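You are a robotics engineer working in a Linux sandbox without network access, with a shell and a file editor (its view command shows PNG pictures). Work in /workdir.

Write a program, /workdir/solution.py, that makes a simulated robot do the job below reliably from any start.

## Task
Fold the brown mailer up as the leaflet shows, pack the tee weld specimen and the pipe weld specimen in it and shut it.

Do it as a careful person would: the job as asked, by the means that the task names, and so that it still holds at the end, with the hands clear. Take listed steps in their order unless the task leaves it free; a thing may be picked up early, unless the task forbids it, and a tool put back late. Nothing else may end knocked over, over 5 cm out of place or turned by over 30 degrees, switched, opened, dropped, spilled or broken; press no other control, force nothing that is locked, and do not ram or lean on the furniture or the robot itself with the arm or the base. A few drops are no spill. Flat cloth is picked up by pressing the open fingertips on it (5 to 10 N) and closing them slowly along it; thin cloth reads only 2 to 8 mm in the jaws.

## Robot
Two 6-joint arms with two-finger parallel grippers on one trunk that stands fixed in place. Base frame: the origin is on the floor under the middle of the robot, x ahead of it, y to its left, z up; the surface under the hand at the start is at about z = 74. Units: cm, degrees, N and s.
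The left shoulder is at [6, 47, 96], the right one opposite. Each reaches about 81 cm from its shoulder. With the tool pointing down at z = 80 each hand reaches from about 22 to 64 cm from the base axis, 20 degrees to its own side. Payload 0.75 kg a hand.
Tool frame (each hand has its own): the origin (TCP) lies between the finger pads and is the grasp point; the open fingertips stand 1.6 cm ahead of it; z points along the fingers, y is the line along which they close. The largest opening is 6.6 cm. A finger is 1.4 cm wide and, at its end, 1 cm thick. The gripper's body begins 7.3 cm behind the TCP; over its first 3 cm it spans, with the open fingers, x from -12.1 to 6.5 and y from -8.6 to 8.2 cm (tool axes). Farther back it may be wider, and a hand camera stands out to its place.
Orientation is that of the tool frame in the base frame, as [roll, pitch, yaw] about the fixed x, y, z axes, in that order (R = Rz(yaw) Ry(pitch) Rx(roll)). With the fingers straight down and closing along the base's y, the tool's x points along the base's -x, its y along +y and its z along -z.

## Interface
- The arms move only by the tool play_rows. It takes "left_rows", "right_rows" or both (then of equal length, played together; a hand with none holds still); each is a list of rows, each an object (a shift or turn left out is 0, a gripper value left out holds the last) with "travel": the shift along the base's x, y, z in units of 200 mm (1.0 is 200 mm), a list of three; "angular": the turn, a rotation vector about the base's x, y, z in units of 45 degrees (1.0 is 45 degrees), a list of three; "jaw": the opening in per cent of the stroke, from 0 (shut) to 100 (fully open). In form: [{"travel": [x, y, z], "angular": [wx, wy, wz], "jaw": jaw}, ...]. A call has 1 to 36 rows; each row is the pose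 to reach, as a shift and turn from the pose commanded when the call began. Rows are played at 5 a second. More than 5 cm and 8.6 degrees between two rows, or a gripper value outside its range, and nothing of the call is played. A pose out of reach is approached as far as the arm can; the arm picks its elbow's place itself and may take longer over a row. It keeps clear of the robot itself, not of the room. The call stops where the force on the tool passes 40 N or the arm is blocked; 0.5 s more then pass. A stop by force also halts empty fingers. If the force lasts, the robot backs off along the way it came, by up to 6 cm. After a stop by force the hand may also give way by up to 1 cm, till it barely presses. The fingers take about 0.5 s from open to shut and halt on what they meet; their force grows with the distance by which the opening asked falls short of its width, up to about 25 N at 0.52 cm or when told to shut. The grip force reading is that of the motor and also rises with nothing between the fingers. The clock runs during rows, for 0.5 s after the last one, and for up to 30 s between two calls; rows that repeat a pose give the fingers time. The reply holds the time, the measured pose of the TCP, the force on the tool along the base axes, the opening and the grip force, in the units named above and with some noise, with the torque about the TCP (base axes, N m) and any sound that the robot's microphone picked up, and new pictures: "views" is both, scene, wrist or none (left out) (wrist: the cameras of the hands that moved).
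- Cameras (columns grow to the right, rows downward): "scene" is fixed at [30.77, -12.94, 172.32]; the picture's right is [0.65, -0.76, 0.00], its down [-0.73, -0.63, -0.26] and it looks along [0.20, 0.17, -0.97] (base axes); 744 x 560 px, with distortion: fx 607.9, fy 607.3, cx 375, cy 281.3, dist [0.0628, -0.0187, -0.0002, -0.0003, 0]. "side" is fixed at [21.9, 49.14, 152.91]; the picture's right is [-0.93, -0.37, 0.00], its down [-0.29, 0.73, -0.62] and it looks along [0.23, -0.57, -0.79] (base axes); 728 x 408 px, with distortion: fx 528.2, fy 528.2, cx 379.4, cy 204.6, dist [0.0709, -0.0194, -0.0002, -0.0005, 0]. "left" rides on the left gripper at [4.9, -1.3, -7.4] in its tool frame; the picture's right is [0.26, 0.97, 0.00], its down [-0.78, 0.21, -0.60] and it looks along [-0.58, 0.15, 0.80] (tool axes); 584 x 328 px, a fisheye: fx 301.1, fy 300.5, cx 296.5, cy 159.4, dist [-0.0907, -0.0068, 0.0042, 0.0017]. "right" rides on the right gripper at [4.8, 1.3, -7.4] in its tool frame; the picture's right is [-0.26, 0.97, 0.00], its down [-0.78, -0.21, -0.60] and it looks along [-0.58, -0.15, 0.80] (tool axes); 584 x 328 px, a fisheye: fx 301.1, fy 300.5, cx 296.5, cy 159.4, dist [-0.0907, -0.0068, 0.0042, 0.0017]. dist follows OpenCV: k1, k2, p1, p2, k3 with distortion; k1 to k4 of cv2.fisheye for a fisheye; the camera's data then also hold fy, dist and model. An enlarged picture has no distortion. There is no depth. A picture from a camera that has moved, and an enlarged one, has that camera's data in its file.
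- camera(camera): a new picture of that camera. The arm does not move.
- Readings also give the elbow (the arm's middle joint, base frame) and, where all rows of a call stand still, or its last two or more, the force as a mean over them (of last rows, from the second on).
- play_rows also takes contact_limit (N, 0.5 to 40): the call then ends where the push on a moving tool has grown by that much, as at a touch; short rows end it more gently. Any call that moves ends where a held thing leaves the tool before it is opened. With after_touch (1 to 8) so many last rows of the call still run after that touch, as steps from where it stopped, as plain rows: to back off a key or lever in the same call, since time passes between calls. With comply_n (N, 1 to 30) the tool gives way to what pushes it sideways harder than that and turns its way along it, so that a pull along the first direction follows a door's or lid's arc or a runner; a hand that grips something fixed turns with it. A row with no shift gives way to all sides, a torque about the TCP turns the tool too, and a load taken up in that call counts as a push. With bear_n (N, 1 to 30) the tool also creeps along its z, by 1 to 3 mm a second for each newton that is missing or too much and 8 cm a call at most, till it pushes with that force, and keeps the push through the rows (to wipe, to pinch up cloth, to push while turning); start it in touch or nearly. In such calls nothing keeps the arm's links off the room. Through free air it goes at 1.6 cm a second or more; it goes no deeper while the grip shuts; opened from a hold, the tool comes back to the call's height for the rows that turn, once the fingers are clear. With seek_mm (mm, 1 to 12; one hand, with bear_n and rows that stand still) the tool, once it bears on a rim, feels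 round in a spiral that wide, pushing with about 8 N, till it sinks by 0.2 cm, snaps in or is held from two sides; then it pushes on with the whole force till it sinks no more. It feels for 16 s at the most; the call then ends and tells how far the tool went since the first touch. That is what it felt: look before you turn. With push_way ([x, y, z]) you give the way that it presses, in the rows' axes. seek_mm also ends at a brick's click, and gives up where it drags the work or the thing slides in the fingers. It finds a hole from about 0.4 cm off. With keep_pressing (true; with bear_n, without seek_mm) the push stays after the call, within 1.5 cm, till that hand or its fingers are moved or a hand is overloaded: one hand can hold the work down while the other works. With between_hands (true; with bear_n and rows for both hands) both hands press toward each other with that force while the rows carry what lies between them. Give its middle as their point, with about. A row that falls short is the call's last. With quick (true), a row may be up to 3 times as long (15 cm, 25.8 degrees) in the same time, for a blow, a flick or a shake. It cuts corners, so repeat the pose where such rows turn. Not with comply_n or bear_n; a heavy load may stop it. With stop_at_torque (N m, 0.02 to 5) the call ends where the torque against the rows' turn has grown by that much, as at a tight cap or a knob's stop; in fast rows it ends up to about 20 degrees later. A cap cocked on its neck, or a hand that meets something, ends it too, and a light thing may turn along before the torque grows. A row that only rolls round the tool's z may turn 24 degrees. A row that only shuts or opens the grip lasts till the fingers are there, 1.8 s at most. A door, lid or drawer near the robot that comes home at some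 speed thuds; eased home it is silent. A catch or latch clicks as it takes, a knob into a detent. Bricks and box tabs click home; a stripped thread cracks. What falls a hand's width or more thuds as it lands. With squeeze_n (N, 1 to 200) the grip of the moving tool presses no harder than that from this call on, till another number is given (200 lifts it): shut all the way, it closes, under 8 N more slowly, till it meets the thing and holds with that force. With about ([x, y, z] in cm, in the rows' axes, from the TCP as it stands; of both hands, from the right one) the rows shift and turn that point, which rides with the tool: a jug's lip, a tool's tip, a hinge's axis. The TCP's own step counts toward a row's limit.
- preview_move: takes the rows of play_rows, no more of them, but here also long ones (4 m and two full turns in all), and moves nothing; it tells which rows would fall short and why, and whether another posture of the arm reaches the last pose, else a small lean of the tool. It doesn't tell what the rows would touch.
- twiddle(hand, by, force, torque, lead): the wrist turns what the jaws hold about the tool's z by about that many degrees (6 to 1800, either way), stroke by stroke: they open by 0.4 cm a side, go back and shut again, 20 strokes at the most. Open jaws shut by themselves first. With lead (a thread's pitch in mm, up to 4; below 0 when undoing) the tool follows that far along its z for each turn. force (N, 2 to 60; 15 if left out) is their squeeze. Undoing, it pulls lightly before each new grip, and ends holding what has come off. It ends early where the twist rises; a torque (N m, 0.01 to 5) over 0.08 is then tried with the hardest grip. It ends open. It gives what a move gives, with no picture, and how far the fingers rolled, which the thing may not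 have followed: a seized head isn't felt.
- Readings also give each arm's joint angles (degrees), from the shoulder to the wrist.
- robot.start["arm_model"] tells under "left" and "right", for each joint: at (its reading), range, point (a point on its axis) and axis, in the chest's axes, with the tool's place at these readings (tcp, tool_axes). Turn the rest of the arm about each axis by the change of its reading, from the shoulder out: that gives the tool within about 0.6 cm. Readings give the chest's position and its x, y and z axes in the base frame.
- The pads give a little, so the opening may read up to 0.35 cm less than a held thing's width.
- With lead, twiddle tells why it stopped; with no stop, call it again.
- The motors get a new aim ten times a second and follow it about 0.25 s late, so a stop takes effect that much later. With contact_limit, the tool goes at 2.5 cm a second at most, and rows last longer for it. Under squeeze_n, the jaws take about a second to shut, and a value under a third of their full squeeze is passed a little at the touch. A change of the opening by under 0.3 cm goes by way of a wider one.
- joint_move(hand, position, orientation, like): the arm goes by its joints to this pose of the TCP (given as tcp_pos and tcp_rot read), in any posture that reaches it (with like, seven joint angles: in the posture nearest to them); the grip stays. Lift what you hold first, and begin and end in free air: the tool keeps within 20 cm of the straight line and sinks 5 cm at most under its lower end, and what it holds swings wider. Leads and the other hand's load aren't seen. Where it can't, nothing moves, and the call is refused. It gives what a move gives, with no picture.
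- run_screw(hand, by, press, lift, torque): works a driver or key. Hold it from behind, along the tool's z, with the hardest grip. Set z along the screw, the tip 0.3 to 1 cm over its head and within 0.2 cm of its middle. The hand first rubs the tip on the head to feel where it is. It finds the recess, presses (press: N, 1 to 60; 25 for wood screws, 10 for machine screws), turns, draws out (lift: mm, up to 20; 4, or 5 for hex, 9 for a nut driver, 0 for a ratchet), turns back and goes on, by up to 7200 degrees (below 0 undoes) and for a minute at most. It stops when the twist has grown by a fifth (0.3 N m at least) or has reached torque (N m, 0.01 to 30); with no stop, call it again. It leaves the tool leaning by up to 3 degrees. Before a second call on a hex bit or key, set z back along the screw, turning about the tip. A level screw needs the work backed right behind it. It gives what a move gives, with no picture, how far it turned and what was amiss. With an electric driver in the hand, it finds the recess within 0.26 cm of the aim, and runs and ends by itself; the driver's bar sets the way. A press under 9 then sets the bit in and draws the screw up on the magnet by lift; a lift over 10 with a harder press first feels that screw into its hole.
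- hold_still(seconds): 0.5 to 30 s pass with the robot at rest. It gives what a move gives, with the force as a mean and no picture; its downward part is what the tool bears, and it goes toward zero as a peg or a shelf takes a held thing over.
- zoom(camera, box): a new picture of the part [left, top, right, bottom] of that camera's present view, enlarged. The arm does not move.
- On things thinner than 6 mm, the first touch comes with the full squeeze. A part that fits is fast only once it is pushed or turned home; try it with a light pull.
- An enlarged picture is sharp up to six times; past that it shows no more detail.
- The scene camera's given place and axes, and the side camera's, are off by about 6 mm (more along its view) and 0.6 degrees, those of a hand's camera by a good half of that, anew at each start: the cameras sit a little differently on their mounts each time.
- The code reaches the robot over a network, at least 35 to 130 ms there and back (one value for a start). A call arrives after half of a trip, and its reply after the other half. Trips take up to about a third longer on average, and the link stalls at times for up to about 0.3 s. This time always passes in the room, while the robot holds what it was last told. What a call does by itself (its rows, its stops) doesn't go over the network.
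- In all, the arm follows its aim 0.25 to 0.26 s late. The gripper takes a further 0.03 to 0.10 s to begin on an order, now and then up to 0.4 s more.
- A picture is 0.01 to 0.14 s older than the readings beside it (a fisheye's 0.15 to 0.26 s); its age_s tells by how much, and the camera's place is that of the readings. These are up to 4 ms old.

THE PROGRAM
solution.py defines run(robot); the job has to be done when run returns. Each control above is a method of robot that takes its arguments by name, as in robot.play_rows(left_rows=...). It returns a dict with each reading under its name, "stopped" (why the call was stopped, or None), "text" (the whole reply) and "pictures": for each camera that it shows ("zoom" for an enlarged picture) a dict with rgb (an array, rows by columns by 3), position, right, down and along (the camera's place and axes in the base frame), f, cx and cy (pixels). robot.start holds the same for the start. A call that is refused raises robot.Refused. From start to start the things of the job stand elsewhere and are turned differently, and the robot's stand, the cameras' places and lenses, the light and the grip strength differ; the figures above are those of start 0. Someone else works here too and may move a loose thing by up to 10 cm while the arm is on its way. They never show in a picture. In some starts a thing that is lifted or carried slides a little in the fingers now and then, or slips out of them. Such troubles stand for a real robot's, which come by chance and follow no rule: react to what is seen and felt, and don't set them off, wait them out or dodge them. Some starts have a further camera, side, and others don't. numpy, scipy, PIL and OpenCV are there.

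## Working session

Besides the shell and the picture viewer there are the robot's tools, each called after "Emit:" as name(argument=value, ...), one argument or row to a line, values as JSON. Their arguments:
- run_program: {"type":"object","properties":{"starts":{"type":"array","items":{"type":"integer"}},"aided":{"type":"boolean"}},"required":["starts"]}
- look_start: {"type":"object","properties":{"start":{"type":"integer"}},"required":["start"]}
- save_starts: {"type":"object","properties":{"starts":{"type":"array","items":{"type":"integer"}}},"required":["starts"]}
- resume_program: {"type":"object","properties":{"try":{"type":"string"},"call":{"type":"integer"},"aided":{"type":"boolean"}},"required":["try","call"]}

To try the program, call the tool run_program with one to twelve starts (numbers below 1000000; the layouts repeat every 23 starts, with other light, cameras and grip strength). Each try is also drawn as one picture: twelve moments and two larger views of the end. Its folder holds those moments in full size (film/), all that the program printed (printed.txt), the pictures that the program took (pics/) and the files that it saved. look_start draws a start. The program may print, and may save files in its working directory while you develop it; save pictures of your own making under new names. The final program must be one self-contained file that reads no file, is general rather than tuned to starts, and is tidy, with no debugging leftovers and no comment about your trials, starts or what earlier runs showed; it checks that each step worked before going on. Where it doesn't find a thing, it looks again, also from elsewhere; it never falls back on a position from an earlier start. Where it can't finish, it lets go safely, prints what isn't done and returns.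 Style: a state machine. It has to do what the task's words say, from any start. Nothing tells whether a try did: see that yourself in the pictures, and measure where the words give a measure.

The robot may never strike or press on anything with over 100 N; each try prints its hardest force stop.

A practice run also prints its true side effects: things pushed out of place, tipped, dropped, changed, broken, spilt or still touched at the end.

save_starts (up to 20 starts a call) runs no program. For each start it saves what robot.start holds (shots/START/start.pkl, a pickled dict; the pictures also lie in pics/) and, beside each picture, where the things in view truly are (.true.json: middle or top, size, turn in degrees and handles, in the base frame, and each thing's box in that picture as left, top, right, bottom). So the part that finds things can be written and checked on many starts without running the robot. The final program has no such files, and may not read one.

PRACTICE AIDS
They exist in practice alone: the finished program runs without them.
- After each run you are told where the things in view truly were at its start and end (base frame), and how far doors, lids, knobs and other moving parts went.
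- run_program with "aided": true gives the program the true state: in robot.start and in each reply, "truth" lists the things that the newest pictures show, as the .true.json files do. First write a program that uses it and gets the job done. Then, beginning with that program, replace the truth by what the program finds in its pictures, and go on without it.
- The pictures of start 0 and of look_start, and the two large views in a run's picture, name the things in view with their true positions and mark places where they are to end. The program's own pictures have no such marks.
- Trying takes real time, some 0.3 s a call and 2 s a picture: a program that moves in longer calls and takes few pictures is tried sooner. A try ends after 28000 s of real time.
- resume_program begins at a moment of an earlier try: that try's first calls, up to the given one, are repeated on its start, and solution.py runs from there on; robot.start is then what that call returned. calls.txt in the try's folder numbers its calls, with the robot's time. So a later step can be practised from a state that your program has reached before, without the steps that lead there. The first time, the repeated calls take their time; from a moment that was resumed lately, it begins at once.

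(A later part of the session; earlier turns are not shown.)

```bash
cd /workdir && sed -n 520,1090p solution.py
```

```text
def colours(view):
    """Adds to a view how brown and how bright each pixel is, the table being white."""
    image = cv2.GaussianBlur(view.rgb.astype(np.float32), (0, 0), 0.7)
    small = image[::4, ::4].reshape(-1, 3)
    small = small[(small.max(1) < 252) & (small.min(1) > 20)]
    blue = small[:, 2]
    white = np.median(small[blue >= np.percentile(blue, 88)], 0)
    raw, image = image, image / white
    view.light = image.mean(2)
    view.brown = (image[..., 0] - image[..., 2]) / (image[..., 0] + image[..., 2] + 0.25)
    card = view.brown[view.brown > 0.1]
    view.brown /= np.median(card) if len(card) > 300 else 0.22
    yellow = (raw[..., 1] / (raw[..., 2] + 1) / max(np.median(small[:, 1] / blue), 1) - 1) / 0.12
    if np.mean((raw[..., 1] > 248) & (yellow > 0.5)) > 0.01:            # overexposed card is pale yellow
        view.brown = np.where(raw[..., 0] > 245, np.minimum(yellow, 1), view.brown)
    return view


class Box:
    """The mailer's place on the table and the angle of each crease."""

    def __init__(self, x, y, yaw, angles=None):
        self.x, self.y, self.yaw = x, y, yaw
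        self.angles = dict.fromkeys(NAMES, 0.0) if angles is None else dict(angles)

    def bent(self, angles):
        return Box(self.x, self.y, self.yaw, {**self.angles, **angles})

    def toward(self, other, share):
        """The mailer a share of the way to another's place."""
        x, y, _ = self.origin + share * (other.origin - self.origin)
        return Box(x, y, self.yaw + share * wrap(other.yaw - self.yaw), self.angles)

    def near(self, other, along_x, along_y, degrees):
        return abs(self.x - other.x) < along_x and abs(self.y - other.y) < along_y and abs(wrap(self.yaw - other.yaw)) < degrees

    @property
    def R(self):
        return rot(Z, self.yaw)

    @property
    def origin(self):
        return vec(self.x, self.y, TABLE)

    def world(self, *p):
        return self.origin + np.asarray(p[0] if len(p) == 1 else p, float) @ self.R.T

    def local(self, p):
        return (p - self.origin) @ self.R


def table_grid(step, x=(0, 90), y=(-60, 60)):
    xs, ys = np.arange(*x, step), np.arange(*y, step)
    return np.stack(np.broadcast_arrays(xs[:, None], ys[None], TABLE), -1)


def find_blank(view, yaws=range(-180, 180, 3)):
    """The flat blank's best place in a view, and the share of it that was seen."""
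    step, half = 0.6, 48
    grid = table_grid(step, (-10, 95), (-65, 65))
    pixels = view.project(grid)
    seen = view.inside(pixels) & ((grid - view.position) @ view.axes[:, 2] > 1)
    card = (seen & (sample(view.brown, pixels) > 0.55)).astype(np.float32)
    table = (seen & (card == 0) & (sample(view.light, pixels) > 0.55)).astype(np.float32)
    best = (-np.inf, None)
    for yaw in yaws:
        shape = np.zeros((2 * half + 1,) * 2, np.uint8)
        for panel in PANELS.values():
            corners = np.array(panel[3]) @ rot(Z, yaw)[:2, :2].T / step + half
            cv2.fillPoly(shape, [np.round(corners[:, ::-1] * 8).astype(np.int32)], 1, shift=3)
        ring = (cv2.dilate(shape, np.ones((7, 7), np.uint8)) - shape).astype(np.float32)
        shape = shape.astype(np.float32)
        score = (cv2.matchTemplate(card, shape - ring, cv2.TM_CCORR) - cv2.matchTemplate(table, shape, cv2.TM_CCORR))
        i, j = np.unravel_index(score.argmax(), score.shape)
        best = max(best, (score[i, j] / shape.sum(), (*grid[i + half, j + half, :2], yaw)))
    return Box(*best[1]), best[0]


RIM = flat_rim(0.45)


def image_normals(view, points, tangents, outward):
    pixels = view.project(points)
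    t = view.project(points + 0.1 * tangents) - pixels
    n = np.c_[t[:, 1], -t[:, 0]] / np.maximum(np.linalg.norm(t, axis=1), 1e-6)[:, None]
    flip = ((view.project(points + 0.1 * outward) - pixels) * n).sum(1) < 0
    return pixels, np.where(flip[:, None], -n, n)


def find_rim(view, pixels, normals, reach):
    """Along each normal, the step from card to table: its distance and whether it is clear."""
    s = np.arange(-reach - 4, reach + 4.01, 0.5)
    line = pixels[:, None] + s[None, :, None] * normals[:, None]
    brown = sample(view.brown, line)
    card = np.clip(brown, 0, 1)
    table = np.clip((sample(view.light, line) - 0.4) / 0.2, 0, 1) * (1 - card)

    def mean(a, lo, hi):
        c = np.cumsum(np.pad(a, ((0, 0), (1, 0))), 1)
        i = np.arange(8, len(s) - 8)
        return (c[:, i + hi] - c[:, i + lo]) / (hi - lo)

    clear = np.minimum(mean(card, -8, -3), mean(table, 3, 8))
    score = clear + 0.5 * (mean(card, -3, 0) - mean(card, 1, 4)) - 0.1 * np.abs(s[8:-8]) / reach
    i = score.argmax(1)
    window = np.take_along_axis(brown, (i + 8)[:, None] + np.arange(-5, 6), 1)
    share = np.clip((window - window[:, -1:]) / np.maximum(window[:, :1] - window[:, -1:], 1e-3), 0, 1)
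    ok = (clear[np.arange(len(i)), i] > 0.55) & view.inside(pixels, 5)
    return s[8:-8][i] + 0.5 * (share.sum(1) - 5.5), ok


def pixel_slopes(view, points, normals):
    """Pixels along each normal per cm that the point moves along x, y and z."""
    here = view.project(points)
    return np.stack([((view.project(points + 0.01 * e) - here) * normals).sum(1) * 100 for e in EYE], 1)


def locate_camera(view, box, reaches=(24, 16, 10, 6, 4, 3, 3)):
    """Moves the view's camera so that the flat blank fits; returns what that tells (information matrix)."""
    points, outward = box.world(RIM[0] + 0.1 * Z), RIM[1] @ box.R.T
    tangents = np.cross(Z, outward)
    for reach in reaches:
        pixels, normals = image_normals(view, points, tangents, outward)
        distance, ok = find_rim(view, pixels, normals, reach)
        if ok.sum() < 50:
            return None
        slopes = pixel_slopes(view, points[ok], normals[ok])
        J = -np.c_[slopes, np.cross(points[ok] - view.position, slopes)]
        span = np.linalg.norm(view.position - box.origin)
        damping = np.diag([1, 1, 1, span ** 2, span ** 2, span ** 2]) * (reach / span) ** 2
        step, scale = np.zeros(6), max(0.5, reach / 4)
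        for _ in range(6):
            w = 1 / (1 + ((distance[ok] - J @ step) / scale) ** 2)
            information = J.T @ (w[:, None] * J)
            step = np.linalg.solve(information + damping, J.T @ (w * distance[ok]))
        view.position, view.axes = view.position + step[:3], rot_of(step[3:]) @ view.axes
    view.misfit = np.median(np.abs(distance[ok] - J @ step))
    view.count = ok.sum()
    return information / 2.0 ** 2 if view.misfit < 0.6 else None


# ---------------------------------------------------------------- calibration of the arms on the flat blank


def tool(spin, tilt=0.0, toward=0.0):
    """Tool axes: the gripper's overhang points to the azimuth spin, the fingers lean by tilt toward an azimuth."""
    return rot(vec(sind(toward), -cosd(toward), 0), tilt) @ rot(Z, spin) @ DOWN


class Shot:
    """A hand camera's picture together with the arm's readings."""

    def __init__(self, arm, picture):
        self.arm, self.q, self.R = arm, arm.q.copy(), arm.read[1]
        self.view = colours(View(picture))
        self.read = (self.view.position.copy(), self.view.axes.copy())
        self.view.position, self.view.axes = self.camera(arm.offset, arm.mount)

    def camera(self, offset, mount):
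        D, t = self.arm.correction(self.q, offset)
        position = self.read[0] + self.R @ mount[:3]
        return D @ position + t, D @ rot_of(self.R @ np.radians(mount[3:])) @ self.read[1]

    def measure(self, box):
        """Finds where the camera truly was against the flat blank."""
        view = self.view
        seen, share = find_blank(view, box.yaw + np.arange(-9, 10, 3))
        if share < 0.15 or np.linalg.norm(seen.origin - box.origin) > 9:
            return False
        D = box.R @ seen.R.T
        view.position, view.axes = box.origin + D @ (view.position - seen.origin), D @ view.axes
        information = locate_camera(view, box)
        if information is None:
            return False
        _, _, axes, points = self.arm.chain(self.q)
        play = np.r_[np.cross(axes, view.position - points).T, axes.T] * np.radians([.08, .08, .1, .2, .2, .25])
        spread = np.linalg.inv(information + 1e-3 * np.eye(6)) + play @ play.T
        self.whiten = np.linalg.inv(np.linalg.cholesky(spread))
        self.against = (box.local(view.position), box.R.T @ view.axes)
        return True

    def misfit(self, offset, mount, box):
        position, axes = self.camera(offset, mount)
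        return self.whiten @ np.r_[box.world(self.against[0]) - position, rotvec(box.R @ self.against[1] @ axes.T)]


def fit_arms(arms, box, shots):
    """Fits the joints' offsets, the cameras' mounts and the blank's place to the shots."""
    spread = np.array(([1.0, 1.5, 1.5, 2.0, 2.5, 2.5] + [0.3] * 6) * 2 + [5, 5, 5])
    prior = np.r_[np.zeros(24), box.x, box.y, box.yaw]

    def residuals(x):
        out, place = [(x - prior) / spread], Box(*x[24:])
        for shot in shots:
            i = 12 * arms.index(shot.arm)
            r = shot.misfit(x[i:i + 6], x[i + 6:i + 12], place)
            out.append(r / (1 + r @ r / 25) ** 0.25)
        return np.concatenate(out)

    x = least_squares(residuals, prior, x_scale=spread, ftol=1e-4, max_nfev=25).x
    for i, arm in enumerate(arms):
        arm.aim_q = arm.aim_q + x[12 * i:12 * i + 6] - arm.offset
        arm.offset, arm.mount = x[12 * i:12 * i + 6], x[12 * i + 6:12 * i + 12]
        arm.aim = arm.chain(arm.aim_q)[:2]
    return Box(*x[24:])


# ---------------------------------------------------------------- room to move in

def gripper_blocks(jaw):
    """The gripper as blocks in its own axes, from the tip: their middles and half sizes."""
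    half = jaw / 2
    bounds = np.array([(-0.9, 0.9, half + 1.2, -3.2, 0), (-1.8, 1.8, half + 2.2, -6, -3.2), (-2.8, 2.8, half + 3.2, -8.9, -6),
                       (-2.8, 2.8, 8.6, -11.5, -8.9), (-3.6, 6.5, 2.6, -11.5, -8.9), (-12.1, 0, 2.4, -15, -8.9),
                       (-3.5, 3.5, 3.5, -24, -11.5)])
    low, high = np.c_[bounds[:, 0], -bounds[:, 2], bounds[:, 3]], bounds[:, [1, 2, 4]]
    return (low + high) / 2, (high - low) / 2


LATTICE = np.array([(x, y, z) for x in (-1, 0, 1) for y in np.linspace(-1, 1, 5) for z in (-1, 0, 1)])


def gripper_points(tip, R, jaw):
    middles, halves = gripper_blocks(jaw)
    return tip + (middles[:, None] + halves[:, None] * LATTICE).reshape(-1, 3) @ R.T


def room_around(tip, R, jaw, points):
    """The gripper's distance from the points, from the robot's trunk and, but for its fingers, from the table."""
    middles, halves = gripper_blocks(jaw)
    own = gripper_points(tip, R, jaw)
    room = min(own[2 * len(LATTICE):, 2].min() - TABLE, np.maximum(own[:, 0] - 16, own[:, 2] - 83).min() - 1.5)
    local = (points - tip) @ R
    local = local[np.abs(local - (0, 0, -10)).max(1) < 20]
    return min(room, (np.abs(local[:, None] - middles) - halves).max(2).min(initial=9))


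def face_points(outline, spacing=1.5):
    grid = np.mgrid[-21:22:spacing, -12:27:spacing, 0:1].reshape(3, -1).T
    return np.r_[grid[within(outline, grid)], edge_points(outline, 1.0)[0]]


FACES = {name: face_points(panel[3]) for name, panel in PANELS.items()}


def card_points(box):
    places = placements(box.angles)
    return box.world(np.concatenate([FACES[name] @ R.T + t for name, (R, t) in places.items()]))


def clearance(R, jaw):
    """How far the lowest corner of the fingers lies under their middle."""
    return abs(R[2, 1]) * (1.0 + jaw / 2) + abs(R[2, 0]) * 0.7


def against(point, normal, R):
    """The pose in which the shut fingers' end touches a face at a point."""
    n = np.abs(normal @ R)
    return point + normal * (0.7 * n[0] + n[1] + CARD / 2), R, 0.0


# ---------------------------------------------------------------- seeing the mailer while it is being folded

CREASES = NAMES                                     # the floor's angle is its tip about its back edge
CELL, CORNER = 0.1, vec(-23, -12)


def blank_chart():
    """The flat blank as a picture in which each panel has its number, from 1."""
    chart = np.zeros((400, 460), np.uint8)
    for number, panel in enumerate(PANELS.values(), 1):
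        cv2.fillPoly(chart, [np.round(((np.array(panel[3]) - CORNER) / CELL - 0.5) * 8).astype(np.int32)], number, shift=3)
    return chart


def lineage(name):
    return [name] + lineage(PANELS[name][0]) if name else []


CHART = blank_chart()
EDGES = [edge_points(panel[3], 0.5) for panel in PANELS.values()]
EDGE_POINT, EDGE_OUT = (np.concatenate(a) for a in zip(*EDGES))
EDGE_PANEL = np.concatenate([[i] * len(points) for i, (points, _) in enumerate(EDGES)])
CARRIED = np.array([[crease in lineage(name) for crease in CREASES] for name in NAMES])


def frames(box):
    """Axes and origins of all panels in the base frame."""
    Rs, ts = map(np.array, zip(*placements(box.angles).values()))
    return box.R @ Rs, box.world(ts)


def cast(axes, origins, eye, rays):
    """The panel that each ray meets first (-1 for none) and how far off."""
    o = np.einsum('pi,pij->pj', eye - origins, axes).astype(np.float32)[:, :, None]
    d = axes.transpose(0, 2, 1).astype(np.float32) @ rays.T.astype(np.float32)
    far = -o[:, 2] / np.where(np.abs(d[:, 2]) < 1e-4, 1e-4, d[:, 2])
    u, v = ((o[:, i] + far * d[:, i] - np.float32(CORNER[i])) / CELL for i in (0, 1))
    met = cv2.remap(CHART, u, v, cv2.INTER_NEAREST) == np.arange(1, len(axes) + 1)[:, None]
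    far = np.where(met & (far > 0), far, np.inf)
    nearest = far.min(0)
    return np.where(np.isfinite(nearest), far.argmin(0), -1), nearest


class Evidence:
    """A thinned-out view: which of its rays show card, which show table, and how bright the card is."""

    def __init__(self, view, box, step):
        pixels = np.mgrid[2:view.w - 2:step, 2:view.h - 2:step].reshape(2, -1).T
        brown, light = (a[pixels[:, 1], pixels[:, 0]] for a in (view.brown, view.light))
        rays = view.rays(pixels)
        near = np.linalg.norm(np.cross(box.world(0, 4, 3) - view.position, rays), axis=1) < 30
        keep = near & ((brown > 0.55) | (light > 0.5))
        self.eye, self.rays = view.position, rays[keep]
        self.card, self.shade = brown[keep] > 0.55, np.log(light[keep] + 0.05)

    def cost(self, axes, origins):
        """Low where the panels cover card and nothing else, and each is of one shade."""
        panel = cast(axes, origins, self.eye, self.rays)[0]
        good = (panel >= 0) & self.card
        count, total = np.bincount(panel[good], None, len(NAMES)), np.bincount(panel[good], self.shade[good], len(NAMES))
        spread = 8 * (self.shade[good] - (total / np.maximum(count, 1))[panel[good]]) ** 2
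        return (panel >= 0).sum() - 2 * good.sum() + np.minimum(spread, 1.2).sum()


def search_box(views, guesses, loose):
    """The mailer as it roughly is: near one of the guesses, its loose creases at any angle. The last view is the widest."""
    evidence = [Evidence(view, guesses[0], 5 if view.fisheye else 7) for view in views]
    expected = guesses[0].angles

    def cost(b, some=evidence):
        axes, origins = frames(b)
        return sum(e.cost(axes, origins) for e in some) + 0.05 * sum(min(abs(b.angles[k] - expected[k]), 40) for k in loose)

    def shifted(b, x, y, yaw):
        return Box(b.x + x, b.y + y, b.yaw + yaw, b.angles)

    def folded(b, name, angle):
        return b.bent({name: angle, name.replace('inner', 'top'): angle})

    def polish(box):
        for size in (1.0, 0.5, 0.3):
            for _ in range(3):
                before = box
                for way in np.diag([size, size, 4 * size]):
                    box = min([box] + [shifted(box, *(k * way)) for k in (-1, 1, -2, 2)], key=cost)
                if box is before:
                    break
            for name in loose:
                angles = np.arange(0, 121, 10) if size > 0.3 else box.angles[name] + vec(-6, -3, 3, 6)
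                box = min([box] + [folded(box, name, a) for a in angles], key=cost)
        return box

    grid = np.mgrid[-12:13:2, -12:13:2, -24:25:12].reshape(3, -1).T
    moved = min((shifted(guesses[0], *move) for move in grid), key=lambda b: cost(b, evidence[-1:]))
    starts = [min(guesses, key=cost)]
    if np.linalg.norm(moved.origin - starts[0].origin) > 2.5 or abs(moved.yaw - starts[0].yaw) > 13:
        starts.append(min((moved.bent(g.angles) for g in guesses), key=cost))
    return min(map(polish, starts), key=cost)


def find_edges(view, box, reach):
    """The card's edges that a view should show: their points, panels, image normals, offsets in pixels and weights."""
    axes, origins = frames(box)
    R = axes[EDGE_PANEL]
    points = np.einsum('nij,nj->ni', R, EDGE_POINT) + origins[EDGE_PANEL]
    out, face = np.einsum('nij,nj->ni', R, EDGE_OUT), R[:, :, 2]
    pixels, normals = image_normals(view, points, np.cross(face, out), out)
    points += face * MID * np.sign(((view.project(points + MID * face) - pixels) * normals).sum(1))[:, None]
    pixels = view.project(points)
    distance = np.linalg.norm(points - view.position, axis=1)
    inner, depth = cast(axes, origins, view.position, view.rays(pixels - 3.5 * normals))
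    outer, behind = cast(axes, origins, view.position, view.rays(pixels + 3.5 * normals))
    rim = outer < 0
    step = (behind > distance + 1.0) | (np.abs((axes[outer, :, 2] * face).sum(1)) < 0.8)
    shown = view.inside(pixels, reach + 4) & (inner == EDGE_PANEL) & (outer != EDGE_PANEL) & (rim | step) & (behind > distance - 1.0)
    points, pixels, normals, rim = points[shown], pixels[shown], normals[shown], rim[shown]
    s = np.arange(-reach - 3, reach + 3.01, 0.5)
    line = pixels[:, None] + s[None, :, None] * normals[:, None]
    card, light = np.clip(sample(view.brown, line), 0, 1), sample(view.light, line)

    def sides(a):
        total = np.cumsum(a, 1)
        return (total[:, 5:-7] - total[:, :-12]) / 5, (total[:, 11:-1] - total[:, 6:-6]) / 5
    (card_in, card_out), (shade_in, shade_out) = sides(card), sides(np.log(light + 0.05))
    strength = np.where(rim[:, None], (card_in - card_out) * np.clip((shade_out + 1.2) / 0.4, 0.3, 1),
                        2 * np.abs(shade_in - shade_out) * np.minimum(card_in, card_out))
    s = s[6:-6]
    i = (strength * np.exp(-0.5 * (s / reach) ** 2))[:, 1:-1].argmax(1) + 1
    low, peak, high = (strength[np.arange(len(i)), i + k] for k in (-1, 0, 1))
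    offset = s[i] + np.clip(0.25 * (high - low) / np.maximum(2 * peak - low - high, 1e-3), -0.5, 0.5)
    weight = np.clip((peak - 0.12) / 0.4, 0, 1) * np.where(rim, 1, 0.5)
    return points, EDGE_PANEL[shown], normals, offset, weight


def refine_box(views, box, slack, play):
    """Fits the mailer, and each view's camera within its play (cm, degrees), to the card's edges.

    slack: how far x, y, yaw and each crease may stray. Returns the mailer and the share of the edges that fit.
    """
    own = len(slack)
    spread = np.concatenate([slack] + [np.repeat(p, 3) for p in play])
    moved = np.zeros(len(spread))
    for reach in (10, 7, 5, 3, 3):
        axes, origins = frames(box)
        hinges = np.array([[R @ vec(*PANELS[n][1], 0) + t, R @ PANELS[n][2]] for n, R, t in zip(CREASES, axes, origins)])
        parts = []
        for k, view in enumerate(views):
            points, panels, normals, offset, weight = find_edges(view, box, reach)
            slopes = pixel_slopes(view, points, normals)
            J = np.zeros((len(points), len(spread)))
            J[:, :2], J[:, 2] = slopes[:, :2], np.radians(np.cross(points - box.origin, slopes)[:, 2])
            J[:, 3:own] = np.radians((np.cross(points[:, None] - hinges[:, 0], slopes[:, None]) * hinges[:, 1]).sum(2)) * CARRIED[panels]
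            J[:, own + 6 * k:own + 6 * k + 6] = -np.c_[slopes, np.radians(np.cross(points - view.position, slopes))]
            parts.append((J, offset, weight))
        J, offset, weight = map(np.concatenate, zip(*parts))
        step = np.zeros(len(spread))
        for _ in range(6):
            w = weight / (1 + ((offset - J @ step) / (reach / 3)) ** 2) / 4 ** 2
            step = np.linalg.solve(J.T @ (w[:, None] * J) + np.diag(spread ** -2.0), J.T @ (w * offset) - moved / spread ** 2)
        moved += step
        box = Box(*step[:3] + (box.x, box.y, box.yaw), box.angles).bent({k: box.angles[k] + a for k, a in zip(CREASES, step[3:])})
        for view, change in zip(views, step[own:].reshape(-1, 6)):
            view.position, view.axes = view.position + change[:3], rot_of(np.radians(change[3:])) @ view.axes
    return box, np.sum((weight > 0.2) & (np.abs(offset - J @ step) < 1.5)) / max(len(weight), 100)


def see_box(views, guesses, loose, firm):
    """The mailer that the views show, and the share of its edges that fit. Firm creases keep their angles."""
    slack = [3, 3, 10] + [0.5 if k in firm else 8 if k.replace('top', 'inner') in loose else 4 for k in CREASES]
    play = [(0.1, 0.3) if view.fisheye else (0.02, 0.03) for view in views]
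    rough = search_box(views, guesses, loose)
    return max((refine_box([copy.copy(view) for view in views], box, slack, play)
                for box in (rough, rough.bent(guesses[0].angles))), key=lambda sight: sight[1])


def register(view, box):
    """Corrects a fixed camera's pose so that it shows the flat blank where it is; returns the share of edges that fit."""
    seen = find_blank(view, box.yaw + np.arange(-6, 7, 2))[0]
    view.axes = rot_of(np.cross(unit(seen.origin - view.position), unit(box.origin - view.position))) @ view.axes
    for _ in range(2):
        share = refine_box([view], box, [0.01] * (3 + len(CREASES)), [(0.6, 0.6)])[1]
    return share


# ---------------------------------------------------------------- the specimens and the table

class Item:
    """A specimen that lies flat. The tee's bar lies along its yaw, and its stem points to the left of that."""

    def __init__(self, name, x, y, yaw=0.0, merit=0.0):
        self.name, self.x, self.y, self.yaw, self.merit = name, x, y, yaw, merit

    @property
    def place(self):
        return vec(self.x, self.y, TABLE)

    def grips(self):
        """Ways to grip it: (point on the table, azimuth of the gripper's overhang, width)."""
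        if self.name == 'pipe':
            return [(self.place, spin, 4.2) for spin in range(0, 360, 15)]
        stem = self.place + 0.5 * rot(Z, self.yaw) @ Y
        return [(point, self.yaw + turn + half, width) for half in (0, 180)
                for point, turn, width in ((self.place, 0, 4.2), (stem, 90, 0.8))]


HEIGHT = 1.6
# how dark the shade round its foot is, how bright its top may be, its radius with that shade, and a sure match
LOOKS = {'tee': (1.3, (-0.4, 0.3), 3.6, 0.73), 'pipe': (1.6, (-1.0,), 3.2, 0.57)}
ON_CARD = {'tee': (0.0, (1.6,), 3.2, 0.66), 'pipe': (0.0, (2.5,), 2.7, 0.62)}


def details(image, step):
    return cv2.GaussianBlur(image, (0, 0), 0.12 / step) - cv2.GaussianBlur(image, (0, 0), 0.7 / step)


def likeness(name, yaw, eye, grid, step):
    """A specimen as the eye sees it, drawn in the plane of its top: that top, its sides, and the shade round its foot."""
    def cover(down, welds):
        x, y = ((grid + (grid - eye[:2]) * down / eye[2]) @ rot(Z, yaw)[:2, :2]).transpose(2, 0, 1)
        if name == 'pipe':
            depth = 0.23 - np.abs(np.hypot(x, y) - 1.87)
        else:
            depth = np.max([np.minimum(2.5 - np.abs(x), 0.4 - np.abs(y + 1.7)), np.minimum(0.4 - np.abs(x), 2.1 - np.abs(y)),
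                            np.minimum(welds - np.hypot(x, y + 1.3), y + 1.3)], 0)
        return np.clip(0.5 + depth / step, 0, 1).astype(np.float32)

    layers = [cover(down, 1.2) for down in np.linspace(0, HEIGHT, 4)]
    top, figure = cover(0, 0), np.max(layers, 0)
    return top, figure - top, cv2.GaussianBlur(layers[-1], (0, 0), 0.8 / step) * (1 - figure)


def match_item(view, name, middle, half, step, yaws, on_card):
    """A specimen's best place within half of a point, and by how much that is better than a sure match.

    On the table it shows by its brightness and its shade, on card by being grey.
    """
    dark, gleams, radius, sure = (ON_CARD if on_card else LOOKS)[name]
    z, n, m = TABLE + HEIGHT + CARD * on_card, int((half + 4) / step), int(4 / step)
    grid = np.mgrid[-n:n + 1, -n:n + 1].transpose(1, 2, 0) * step
    pixels = view.project(np.dstack([grid + middle[:2], np.full(grid.shape[:2], z)]))
    brown, used = sample(view.brown, pixels), view.inside(pixels).astype(np.float32)
    image = -np.clip(brown, 0, 1) if on_card else np.log(sample(view.light, pixels) + 0.15)
    if not on_card:
        card = cv2.erode((brown > 0.55).astype(np.uint8), np.ones((int(1.2 / step),) * 2))
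        used *= cv2.dilate(card, np.ones((int(1.7 / step),) * 2)) == 0
    around = cv2.GaussianBlur(image * used, (0, 0), 1 / step) / (cv2.GaussianBlur(used, (0, 0), 1 / step) + 1e-4)
    image = details(np.where(used > 0, image, around), step) * used
    patch = grid[n - m:n + m + 1, n - m:n + m + 1]
    disc = (np.linalg.norm(patch, axis=2) < radius).astype(np.float32)
    noise = 0.06 if on_card else 0.02
    energy = np.sqrt(np.maximum(cv2.matchTemplate(image * image, disc, cv2.TM_CCORR), 0) + noise ** 2 * disc.sum())
    found = []
    for yaw in yaws if name == 'tee' else [0]:
        top, sides, shade = likeness(name, yaw, view.position - (*middle[:2], z), patch, step)
        for gleam in gleams:
            model = details(gleam * top + (sides if on_card else -sides) - dark * shade, step) * disc
            score = cv2.matchTemplate(image, model / np.linalg.norm(model), cv2.TM_CCORR) / energy
            i, j = np.unravel_index(score.argmax(), score.shape)
            found.append(Item(name, *grid[i + m, j + m] + middle[:2], yaw, score[i, j] - sure))
    return max(found, key=merit)


def merit(item):
    return item.merit


def find_item(view, name, middle, radius, on_card=False):
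    """What is most like a specimen within a radius of a point."""
    tile = 4 if view.fisheye else 9
    steps = np.arange(tile - radius, radius, 2 * tile)
    spots = [middle + vec(x, y, 0) for x in steps for y in steps]
    found = [match_item(view, name, spot, tile, 0.25, range(0, 360, 15), on_card) for spot in spots]
    return max((match_item(view, name, item.place, 0.6, 0.1, item.yaw + np.arange(-10, 11, 2.5), on_card)
                for item in sorted(found, key=merit)[-3:]), key=merit)


def gaps(points, others):
    """Each point's distance, seen from above, from the nearest of the others."""
    if not len(others):
        return np.full(len(points), np.inf)
    return cKDTree(np.asarray(others)[:, :2]).query(np.asarray(points)[:, :2])[0]


class Table:
    """Where the table is bare, where the leaflet's pictures are, and where the mailer is to be worked on."""

    def __init__(self, view, box):
        grid = table_grid(1.0, (10, 85), (-60, 60)).reshape(-1, 3)
        pixels = view.project(grid)
        seen, blank = view.inside(pixels), gaps(grid, card_points(box)) < 1.6
        brown, light = sample(view.brown, pixels), sample(view.light, pixels)
        around = np.median(light[seen & ~blank & (gaps(grid, card_points(box)) < 5)])
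        self.leaflet = grid[seen & (brown > 0.6) & (gaps(grid, card_points(box)) > 3) & (grid[:, 0] > box.x)]
        bare = blank | (seen & (light > 0.8 * around))
        self.bare, self.barred = grid[bare], grid[~bare]
        self.flat = min((Box(x, y, SQUARE) for x in np.arange(30, 35.1, 0.5) for y in range(-6, 7, 2)), key=self.drawbacks)
        self.work, self.middle = Box(36.0, self.flat.y, SQUARE), Box(35.5, 0, SQUARE)

    def drawbacks(self, flat):
        """Of a place for the flat blank: it must lie on the table and clear of the leaflet."""
        borne = np.r_[flat.world([(x, y, 0) for x in (-14, 14) for y in (-3, 0, 3)]),
                      Box(36.0, flat.y, SQUARE).world([(-19, y, 0) for y in (-6, 0, 6)])]
        crowded = max(4.5 - gaps(flat.world(RIM[0]), self.leaflet).min(), 0)
        return 5 * crowded + (gaps(borne, self.bare) > 0.8).sum() + 0.1 * abs(flat.y) + 0.2 * (35 - flat.x)

    def in_use(self, box):
        """Points over which the mailer or the fingers will pass."""
        places = [box.toward(self.flat, f) for f in np.linspace(0, 1, 9)] + [self.work]
        reach = [(s * x, y, 0) for s in (1, -1) for x in (12, 16, 20, 24, 27) for y in (-7, 0, 7) if x < 21 or y == 0]
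        return np.concatenate([card_points(Box(b.x, b.y, b.yaw)) for b in places]
```

```bash
cd /workdir && sed -n 1090,1560p solution.py
```

```text
        return np.concatenate([card_points(Box(b.x, b.y, b.yaw)) for b in places]
                              + [self.work.world(reach), self.flat.world(reach + [(15, 16.7, 0)])])


# ---------------------------------------------------------------- moving about the mailer and looking at it

CALIBRATION = ((0, 0, 0, 27), (-45, 10, -50, 24), (-80, 25, -90, 22), (-165, 15, -70, 24), (-110, 0, 0, 22),
               (70, 15, -70, 24), (0, 35, -90, 22), (0, 20, -10, 20), (20, 0, 0, 18), (-30, 40, -120, 20))
PARKING = ((30, 38, 92), (26, 16, 104), (38, 52, 102))
LOOKOUTS = (((22, -4.5, 19), (160, 25, 160)), ((20, 0, 22), (172, 25, 172)))
SQUARE = -90.0


class Hands(Body):
    """Places and azimuths are given in the box frame for the right side; s = -1 mirrors them."""

    def __init__(self, robot):
        super().__init__(robot)
        self.box = None                             # the mailer as last seen, or as expected since
        self.scene = None                           # the scene camera, once it has been set against the arms
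        self.table = None
        self.firm = {'floor', 'topR', 'innerR', 'topL', 'innerL'}

    def hand(self, s):
        return self.right if s > 0 else self.left

    def at(self, s, x, y, z):
        return self.box.world(s * x, y, z)

    def way(self, x, y, z):
        return self.box.R @ vec(x, y, z)

    def facing(self, s, spin, tilt=0.0, toward=0.0):
        return self.box.R @ (tool(spin, tilt, toward) if s > 0 else tool(180 - spin, tilt, 180 - toward))

    def leaning(self, lean, R):
        """Tool axes turned about the long creases, the fingers toward the lid's side."""
        return rot(self.way(1, 0, 0), lean) @ R

    def on(self, name, s, x, y, **angles):
        """A point of a panel, given on the flat blank, and the normal of the panel's outer face."""
        R, t = placements({**self.box.angles, **angles})[name]
        return self.box.world(R @ vec(s * x, y, 0) + t), -self.box.R @ R[:, 2]

    def park_pose(self, arm, which=0):
        return vec(*PARKING[which]) * (1, arm.side, 1), tool(0), OPEN

    def look_pose(self, s, which=0):
        (x, y, z), (spin, tilt, toward) = LOOKOUTS[which]
        frame = Box(np.clip(self.box.x, 34, 42), np.clip(self.box.y, -5, 5), SQUARE)
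        R = tool(spin, tilt, toward) if s > 0 else tool(180 - spin, tilt, 180 - toward)
        return frame.world(s * x, y, z), frame.R @ R, OPEN

    # ------------------------------------------------------------ free air

    def obstacles(self, arm):
        card, other = card_points(self.box), self.hand(arm.side)
        return np.r_[card[card[:, 2] > TABLE + 1], gripper_points(*other.aim, other.jaw)]

    def route(self, arm, goal):
        """Stops through free air to a pose: straight if there is room, else by a detour on the hand's own side."""
        s, points, (tip, R), found = -arm.side, self.obstacles(arm), arm.aim, []
        goal = tuple(old if new is None else new for new, old in zip((*goal, None, None), (tip, R, arm.jaw)))
        detours = [[]]

        def room(stop):
            """An upper arm that leans far back could meet what stands behind the robot."""
            return min(room_around(*stop[:3], points), (stop[3][1] + 22) / 3)

        for aside in (self.at(s, 24, -4, 14), self.at(s, 31, -2, 16), self.at(s, 36, 6, 18)):
            back, over = (tip - 8 * R[:, 2],), (goal[0] - 8 * goal[1][:, 2], goal[1])
            detours += [[(aside,)], [(aside, goal[1])], [(aside,), (aside, goal[1])], [back, (aside, goal[1]), over],
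                        [back, (aside,), (aside, goal[1]), over]]
        for detour in detours:
            try:
                stops = self.plan({arm: detour + [goal]})[arm]
            except Trouble:
                continue
            found.append((min(map(room, stops)), stops))
            if found[-1][0] >= min(1.8, room((tip, R, arm.jaw, arm.aim_q)), room(stops[-1])) - 0.3:
                break
        if not found:
            raise Trouble('the %s hand cannot reach %s' % (arm.name, np.round(goal[0], 1)))
        return max(found, key=lambda way: way[0])[1]

    def travel(self, goals, **options):
        """goals: arm -> pose."""
        self.follow({arm: self.route(arm, goal) for arm, goal in goals.items()}, **options)

    def rise(self, *arms, by=4.0):
        self.move({arm: [(arm.aim[0] + by * Z,)] for arm in arms}, speed=8)

    def withdraw(self):
        """Lets go of whatever the fingers hold and draws both hands back, the one that steadies the mailer last."""
        for arm in sorted(self.arms.values(), key=lambda arm: arm not in self.moved):
            tip, R = arm.aim
            jaw = min(max(arm.gap, arm.jaw) + 2.0, OPEN)
            for back in (-8 * R[:, 2] + 2 * Z, 7 * Z, -4 * R[:, 2], 3 * Z):
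                try:
                    self.go(arm, (tip + 0.5 * Z, R, jaw), (tip + back,), speed=6, squeeze_n=200)
                    break
                except (Trouble, self.robot.Refused):
                    continue

    def press(self, spots, level=CARD, give=0.6):
        """Sets hands down on the card or the table until their arms give way by so much. spots: arm -> (point, R, jaw).

        Returns how much higher than expected each hand has come to rest.
        """
        def pose(arm, height):
            point, R, jaw = spots[arm]
            return point + 1.3 * min(height, 0) * R[:, 2] * (1, 1, 0) + (level + clearance(R, jaw) + height) * Z, R, jaw

        self.move({arm: [pose(arm, 3), pose(arm, 0.8)] for arm in spots})
        self.settle(*spots)
        soft = {arm: arm.softness(arm.aim_q) for arm in spots}
        self.move({arm: [pose(arm, -soft[arm] * max(give + 0.1, 0.5))] for arm in spots}, speed=2.5, hold=1)
        felt = {arm: arm.pose()[0][2] - pose(arm, 0)[0][2] for arm in spots}
        if max(felt.values()) > 0.8:
            raise Trouble('something lies under the fingers')
        light = {arm: [pose(arm, max(felt[arm], -0.7) - soft[arm] * give - 0.05)] for arm in spots
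                 if arm.error()[2] < soft[arm] * give - 0.1}
        if light:
            self.move(light, speed=2.5, hold=1)
        return felt

    # ------------------------------------------------------------ looking

    def overhead(self, middle, radius):
        """An enlarged picture from the scene camera."""
        camera = self.scene or View(self.robot.start['pictures']['scene'])
        half = min(radius * camera.f[0] / np.linalg.norm(middle - camera.position), camera.h / 2)
        column, row = np.clip(camera.project(middle), half / 2, (camera.w - half / 2, camera.h - half / 2))
        corners = np.clip([column - half, row - half, column + half, row + half], 0, (camera.w, camera.h) * 2)
        view = colours(View(self.robot.zoom(camera='scene', box=corners.astype(int).tolist())['pictures']['zoom']))
        view.position, view.axes = camera.position, camera.axes
        return view

    def find_mailer(self):
        for which in range(len(PARKING)):
            for arm in self.arms.values():
                self.jump(arm, *self.park_pose(arm, which)[:2])
            box, share = find_blank(colours(View(self.picture('scene'))))
            if share > 0.4:
                return box
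        raise Trouble('the flat mailer was not found')

    def shoot(self, arm, box):
        """Pictures of the flat blank from one hand in many postures."""
        shots, s = [], arm.side
        for spin, tilt, toward, height in CALIBRATION:
            R = tool(spin * s, tilt, toward * s)
            sight = R @ unit((-0.58, 0.15 * s, 0.8))
            tip = box.origin + vec(3, 4 * s, 0) - sight * height / max(-sight[2], 0.6) - R @ vec(4.9, 0, -9)
            tip[0], tip[2] = np.clip(tip[0], 28, 42), max(tip[2], TABLE + 8)
            while arm.solve(tip, R, HOME, 5) is None and tip[1] * s < 40:
                tip[1] += 2 * s
            self.go(arm, (tip, R))
            self.wait(0.7)
            shots.append(Shot(arm, self.picture(arm.name)))
        self.go(arm, self.park_pose(arm))
        shots = [shot for shot in shots if shot.measure(box)]
        if len(shots) < 6:
            raise Trouble('the %s hand saw too little of the mailer' % arm.name)
        return shots

    def calibrate(self):
        """Finds the errors of both arms and of the scene camera, with the flat blank as the target."""
        box = self.find_mailer()
        for arm in self.arms.values():
            self.go(arm, self.park_pose(arm))
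        before = self.overhead(box.world(0, 6, 0), 32)
        register(before, box)
        shots = self.shoot(self.left, box) + self.shoot(self.right, box)
        view = self.overhead(box.world(0, 6, 0), 32)
        view.position, view.axes = before.position, before.axes
        if not see_box([view], [box], (), CREASES)[0].near(box, 0.4, 0.4, 1.0):
            raise Trouble('the mailer has been moved')
        box = fit_arms([self.left, self.right], box, shots)
        if register(view, box) < 0.5:
            raise Trouble('the scene camera does not show the mailer clearly')
        self.box, self.scene = box, View(self.robot.start['pictures']['scene'])
        self.scene.position, self.scene.axes = view.position, view.axes

    def look(self, loose=(), others=()):
        """Finds the mailer anew. loose: the creases that have been worked on; others: what else it may be like."""
        found = []
        for which in range(len(LOOKOUTS)):
            with suppress(Trouble):
                self.travel({self.hand(s): self.look_pose(s, which) for s in (1, -1)})
            self.wait(0.7)
            for arm in self.arms.values():
                if np.linalg.norm(arm.error()) > 0.8:
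                    self.recover(arm)
            views = [Shot(arm, self.picture(arm.name)).view for arm in self.arms.values()]
            views.append(self.overhead(self.box.world(0, 3, 4), 32))
            firm = {name for name in self.firm if name.replace('top', 'inner') not in loose}
            for doubtful in (loose, [name for name in CREASES if name not in firm and 'top' not in name]):
                found.append(see_box(views, [self.box, *others], doubtful, firm))
                box, share = max(found, key=lambda sight: sight[1])
                if share > 0.48:
                    break
            if share > 0.48:
                break
        if share < 0.35:
            raise Trouble('the mailer is not seen clearly')
        self.box = box if box.angles['floor'] > 5 else box.bent({'floor': 0.0})


# ---------------------------------------------------------------- folding

class Folds(Hands):
    """Card springs back to a little over half of its fold, so each crease is bent well past its final angle."""

    def sweep(self, arm, name, pose, to, speed=8):
        """Leads a hand along pose(angle) while a crease goes to an angle."""
        self.go(arm, *[pose(a) for a in span(self.box.angles[name], to)], speed=speed)
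        self.box.angles[name] = to

    def check_grip(self, arm, what):
        if not 0.1 < arm.gap < 0.8:
            raise Trouble('the %s is not in the fingers' % what)

    # ------------------------------------------------------------ from flat to the first grip

    def drag_path(self, arm, stages, spots):
        """The stops of a hand that presses on the first of the spots which it can follow all the way."""
        s = -arm.side if abs(wrap(self.box.yaw - SQUARE)) < 90 else arm.side
        for x, y in spots:
            points = [stage.world(s * x, y, 0) for stage in stages]
            for R in [tool(0, tilt, -55 * arm.side) for tilt in (0, 12, 24, 36, 45)]:
                stops = [(p, R, 0.0, arm.solve(p, R, HOME, 8)) for p in points]
                if all(q is not None and room_around(p, R, 0, np.empty((0, 3))) > 0.3 for p, _, _, q in stops):
                    if gaps(points, self.table.bare).max() < 1:
                        return stops
        raise Trouble('the %s hand cannot follow the mailer' % arm.name)

    def drag(self, goal, tried=0, give=0.7):
        """Slides the flat blank to a place with both hands pressing on it."""
        turn = np.clip(wrap(goal.yaw - self.box.yaw), -80, 80)
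        goal = Box(goal.x, goal.y, self.box.yaw + turn, self.box.angles)
        stages = [self.box.toward(goal, f) for f in np.linspace(0, 1, 4 + int(abs(turn) / 8))]
        spots = np.roll([(14, 0), (11.3, 8), (10.5, 16.5), (11.3, -8)], -(tried // 4), 0)
        paths = {arm: self.drag_path(arm, stages, spots) for arm in self.arms.values()}
        self.move({arm: [(path[0][0] + 10 * Z, *path[0][1:3])] for arm, path in paths.items()})
        self.press({arm: path[0][:3] for arm, path in paths.items()}, give=give)
        levels = {arm: arm.aim[0][2] + give * arm.softness(arm.aim_q) for arm in paths}
        self.move({arm: [(vec(*p[:2], levels[arm] - give * arm.softness(q)),) for p, _, _, q in path[1:]]
                   for arm, path in paths.items()}, speed=5, hold=3)
        self.box = goal
        self.rise(*paths, by=10)

    def peel_wing(self):
        """Raises the right wing: a finger presses on its edge and takes it along by friction."""
        arm, holder, now = self.right, self.left, max(self.box.angles['wingR'], 0)
        hold, R = self.facing(1, 135, 25, 45), self.facing(1, 90, 21, 72)
        hinge, out = self.at(1, WING_X, 16.7, 0), self.way(1, 0, 0)
        self.move({holder: [(self.at(1, -6, 16.7, 6), hold, 0)], arm: [(self.at(1, 15, 16.7, 6), R, 0)]})
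        self.press({holder: (self.at(1, -6, 16.7, 0), hold, 0)})
        felt = self.press({arm: (hinge + (WING + 1.45) * out, R, 0.0)}, level=0, give=0.15)[arm]
        ground = np.clip(felt, -0.4, 0.3) + clearance(R, 0) - WING * sind(now)
        edge = hinge + (WING * cosd(now) - 0.5) * out
        self.move({arm: [(vec(*edge[:2], arm.aim[0][2]),)], holder: [(holder.aim[0] + 0.5 * out,)]}, speed=5)
        self.creep(arm, 0.5 * Z, 6)
        self.creep(arm, 0.5 * Z, 6)
        for a in span(now + 8, 88, 15):
            reach = WING * cosd(a) + 1.0 - np.interp(a, (30, 75), (1.5, 0.2))
            self.go(arm, (hinge + reach * out + (WING * sind(min(a, 58 + now)) + ground) * Z,), speed=5)
        self.wait(4)
        self.go(arm, (self.at(1, 14, 16.7, 5),), (self.at(1, 14, 16.7, 9),), speed=8)
        self.rise(holder)
        self.box.angles['wingR'] = 46

    def wing_grip(self, back, wing, lead=0.0, play=0.0, out=0.0):
        """Fingers astride the right wing's edge; they are steeper than the wing by lead."""
        edge = self.on('wingR', 1, 13.15, 17.0, back=back, lid=0, wingR=wing)[0]
        R = self.box.R @ placements({'back': back, 'wingR': wing + lead})['wingR'][0]
        across = 2.1 * sind(lead) / cosd(lead)
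        return edge + R @ vec(out - 2.1, 0, across / 2), R @ np.array([-Y, Z, -X]).T, across + 2 * play

    def lift_lid(self, most=88):
        """Lifts the lid by its wing, which starts the back wall's crease."""
        arm, holder = self.right, self.left
        hold, spot = self.facing(-1, 70, 35, 100), self.at(-1, 3, 1, 0)
        back, wing = max(self.box.angles['back'], 0), self.box.angles['wingR']
        lead = max(54 - wing, 0)
        start = self.wing_grip(back, wing, lead, 1.2, 4.5)
        self.move({holder: [(spot + 8 * Z, hold, 0)], arm: [(start[0] + 5 * Z, *start[1:]), start]})
        self.press({holder: (spot, hold, 0)})
        self.settle(arm)
        self.go(arm, self.wing_grip(back, wing, lead, 1.2), self.wing_grip(back, wing, lead, 0.3), speed=5)
        self.go(arm, *[self.wing_grip(back, wing + a, lead - a, 0.3) for a in span(0, lead)],
                self.wing_grip(back, wing + lead), speed=2, hold=2, squeeze_n=12)
        self.sweep(arm, 'back', lambda a: self.wing_grip(a, np.interp(a, (back + 8, 70), (wing + lead, -16))), most, 10)
        self.wait(8)
        self.sweep(arm, 'back', lambda a: self.wing_grip(a, -3), 54, 12)
        self.box.angles.update(back=46, wingR=3)
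        self.go(arm, self.wing_grip(53, -3, 0, 1.3), self.wing_grip(53, -3, 0, 1.3, 6), speed=12, squeeze_n=200)
        self.rise(holder, by=8)

    def front_grip(self, wall, floor=0.0, lead=0.0, play=0.0, out=0.0):
        """Fingers astride the front wall's edge. Wall and floor are slopes; the fingers are steeper by lead."""
        hinge = vec(4.6, HALF_Y - 2 * HALF_Y * cosd(floor), 2 * HALF_Y * sind(floor) + 0.4)
        edge = hinge + WALL * vec(0, -cosd(wall), sind(wall))
        up, normal = vec(0, -cosd(wall + lead), sind(wall + lead)), vec(0, sind(wall + lead), cosd(wall + lead))
        along = -up * cosd(8) - X * sind(8)
        across = 3.3 * sind(lead) / cosd(lead)
        return (self.box.world(edge + (out - 3.3) * up + across / 2 * normal),
                self.box.R @ np.array([np.cross(along, normal), -normal, along]).T, min(across + 2 * play, OPEN))

    def raise_front(self, place, most=110):
        """Presses the raised lid down, which tips the front wall into the air, and bends that wall in the other hand."""
        arm, holder, back = self.right, self.left, self.box.angles['back']
        R = self.facing(-1, 0, 22, 135)

        def on_lid(angle, off=0.0):
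            point, normal = self.on('lid', -1, 4.0, HALF_Y + 10.0, back=angle, lid=0)
            return against(point - off * normal, -normal, R)

        self.go(holder, (on_lid(back)[0] + 5 * Z, R, 0), on_lid(back, 1.5))
        self.go(holder, *[on_lid(a) for a in span(back, 2)], speed=6)
        floor = back - 4
        wall = floor + max(self.box.angles['front'], 0)
        lead = max(np.interp(self.box.x, (29.5, 31.5), (84, 72)) - wall, 0)        # steeper near the trunk
        self.go(arm, self.front_grip(wall, floor, lead, 3, 12), self.front_grip(wall, floor, lead, 3, 5))
        self.settle(arm)
        self.go(arm, self.front_grip(wall, floor, lead, 3), self.front_grip(wall, floor, lead, 0.2), speed=6)
        self.go(arm, *[self.front_grip(wall + a, floor, lead - a) for a in span(0, lead, 5)], speed=4, hold=2)
        self.go(holder, (holder.aim[0] + 14 * Z,), self.look_pose(-1))
        start, path = self.box.bent({'front': 85}), []
        for f in span(floor, 0, 5):
            self.box = start.toward(place, 1 - f / floor)
            path.append(self.front_grip(np.interp(f, (0, floor), (85, wall + lead)), f))
        self.go(arm, *path, speed=8)
        self.sweep(arm, 'front', self.front_grip, most, 10)
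        self.wait(5)
        self.go(arm, *[self.front_grip(a) for a in span(most, 80)], self.front_grip(60, 0, 20, 3), speed=10, hold=2)
        self.box.angles['front'] = 60
        self.rise(arm, by=8)

    # ------------------------------------------------------------ front and back walls

    def nearer(self):
        """The side whose hand is nearer to the mailer."""
        return 1 if self.box.y < 2.5 else -1

    def hold_flap(self, s, y=0.0, jaw=OPEN, give=1.1):
        """Presses a side flap onto the table."""
        spot, R = self.at(s, 17.8, y, 0), self.facing(s, 0, 18, 180)
        self.go(self.hand(s), (spot + 12 * Z, R, jaw))
        self.press({self.hand(s): (spot, R, jaw)}, give=give)

    def level_floor(self):
        """Sets down a mailer that rests tipped toward its lid."""
        s = self.nearer()
        self.hold_flap(s, -1.0, 0.0, 0.3)
        self.box.angles['floor'] = 0.0
        self.rise(self.hand(s), by=12)

    def set_front(self, most=158):
        s = self.nearer()
        arm, holder, R = self.hand(s), self.hand(-s), self.facing(s, 105, 20, 195)

        def pose(front, off=0.0):
            point, normal = self.on('front', s, -3.0, -HALF_Y - np.interp(front, (90, 125), (4.9, 4.4)), front=front)
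            if front < 90:
                point, normal = point - self.way(0, cosd(front), 0), self.way(0, -1, 0)
            return against(point + off * normal, normal, R)

        self.hold_flap(-s)
        start = pose(self.box.angles['front'], 1.3)
        self.go(arm, (start[0] + self.way(3 * s, 0, 9), R, 0), start)
        self.sweep(arm, 'front', pose, 132)
        self.sweep(arm, 'front', pose, most, 1.5)
        self.go(arm, (arm.aim[0] + self.way(0, 0.3, -1.2),), speed=1)
        self.wait(16)
        self.sweep(arm, 'front', pose, 70, 12)
        self.box.angles.update(front=87, fearR=-8, fearL=-8)
        self.move({arm: [(arm.aim[0] + self.way(3 * s, 0, 9),)], holder: [(holder.aim[0] + 10 * Z,)]}, speed=8)

    def set_back(self, most=158):
        s = self.nearer()
        arm = self.hand(s)

        def pose(back, r=16.8, off=0.0):
            R = self.facing(s, 190, 58, np.interp(r, (12, 16.8), (216, np.interp(back, (45, 100), (178, 195)))))
            point, normal = self.on('back', s, 6.2, HALF_Y + r, back=back)
            return against(point + off * normal, normal, R)

        self.hold_flap(-s)
        start = pose(self.box.angles['back'], off=2.5)
        self.go(arm, (self.at(s, 20, -4, 16), start[1], 0), (start[0] + self.way(8 * s, 0, 0),), start)
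        self.sweep(arm, 'back', pose, 128)
        self.go(arm, *[pose(128, r) for r in span(16.8, 4.9, 1)], speed=8)
        self.sweep(arm, 'back', partial(pose, r=4.9), most, 2)
        for _ in range(2):
            self.go(arm, (arm.aim[0] - self.way(0, 0.25, 0.7),), speed=2)
        self.wait(16)
        self.sweep(arm, 'back', partial(pose, r=4.5), 89, 10)
        self.box.angles.update(back=86, bearR=-8, bearL=-8)
        self.go(arm, (arm.aim[0] + self.way(11 * s, 2, 2),), (self.at(s, 21, 0, 10),))
        self.rise(self.hand(-s), by=12)

    def wall_grip(self, s, x, lean, jaw=0.0, height=3.0, roll=0.0):
        """Fingers astride the front wall; roll tips the mailer about the floor's edge on this hand's side."""
        point = self.on('front', s, x, -HALF_Y - 2.2, front=90 - (min(lean, 5) if jaw else lean))[0] + (height - 2.2) * Z
        edge, turn = self.at(s, HALF_X, 0, 0), rot(self.way(0, 1, 0), s * roll)
        R = self.leaning(lean, self.facing(s, 1.6 * max(lean - 4, 0), 15, 180))
        return edge + turn @ (point - edge), turn @ R, jaw

    def hold_wall(self, s, x):
        """Grips the front wall from above, at x toward the hand's own side."""
        arm, grip = self.hand(s), partial(self.wall_grip, s, x)
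        self.go(arm, grip(25, 4, 14), grip(17, 4, 7.5))
        self.settle(arm)
        self.go(arm, grip(9, 4, 4.5), grip(4, 2), grip(4, 0.6), speed=6)
        self.go(arm, grip(4), speed=2, hold=3)
        self.check_grip(arm, 'front wall')
        self.box.angles['front'] = 86

    def leave_wall(self, s, x):
        grip = partial(self.wall_grip, s, x)
        self.go(self.hand(s), grip(4, 2.5), grip(10, 4, 4.5), grip(17, 4, 7.5), grip(25, 4, 14), speed=10)

    def slide(self, goal):
        """Takes the mailer by its front wall and slides it to a place."""
        s, start, path = 1 if self.box.y < goal.y else -1, self.box, []
        self.hold_wall(s, 2.0)
        for share in span(0, 1, 0.25):
            self.box = start.toward(goal, share)
            path.append(self.wall_grip(s, 2.0, 4))
        self.go(self.hand(s), *path, speed=5, hold=2)
        self.leave_wall(s, 2.0)

    # ------------------------------------------------------------ ears and sides

    def fold_ear(self, s, name, most=156):
        arm, wall, way = (self.hand(s), 'front', -1) if name[0] == 'f' else (self.hand(s), 'back', 1)
        first, last = (vec(162, 56, 197), vec(168, 60, 180)) if way < 0 else (vec(150, 56, 188), vec(159, 60, 165))

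        def pose(ear, off=0.0, sunk=None):
            """The finger sinks toward the end; this keeps the ear from bending its wall outward."""
            R = self.facing(s, *first + (last - first) * np.clip(ear / 90, 0, 1))
            radius, height = np.interp(ear, (0, 90, 120), (4.1, 3.1, 2.8)), np.interp(sunk or ear, (0, 105, 156), (2.2, 2.5, 2.0))
            point, normal = self.on(name, s, EAR_X + radius, way * (HALF_Y + height), **{name: ear, wall: 86})
            return against(vec(*point[:2], TABLE + height) + off * normal, normal, R)

        start = pose(self.box.angles[name], 1.4)
        self.go(arm, (start[0] + self.way(8 * s, 0, 5), start[1], 0), (start[0] + self.way(5 * s, 0, 1),), start)
        self.sweep(arm, name, pose, most)
        self.wait(7)
        self.sweep(arm, name, partial(pose, sunk=most), 75, 10)
        self.box.angles[name] = 86
        self.go(arm, (self.at(s, 20, 0, 8),))

    def back_stop(self, s, off=0.0):
        """Fingers behind the back wall."""
        point, normal = self.on('back', s, 7.3, HALF_Y + 4.1)
        return against(point + off * normal, normal, self.facing(s, 188, 65, 207))

    def straighten_back(self, s):
        """Pushes the back wall upright from behind."""
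        arm, start = self.hand(s), self.back_stop(s, 1.0)
        self.travel({arm: (start[0] + self.way(7 * s, 0, 1), start[1], 0)})
        self.go(arm, start)
        self.box.angles['back'] = 95
        self.go(arm, self.back_stop(s), speed=4, hold=8)
        self.box.angles['back'] = 87
        self.go(arm, self.back_stop(s, 0.8), (start[0] + self.way(8 * s, 0, 1),), speed=12)

    def under_side(self, s, angle):
```

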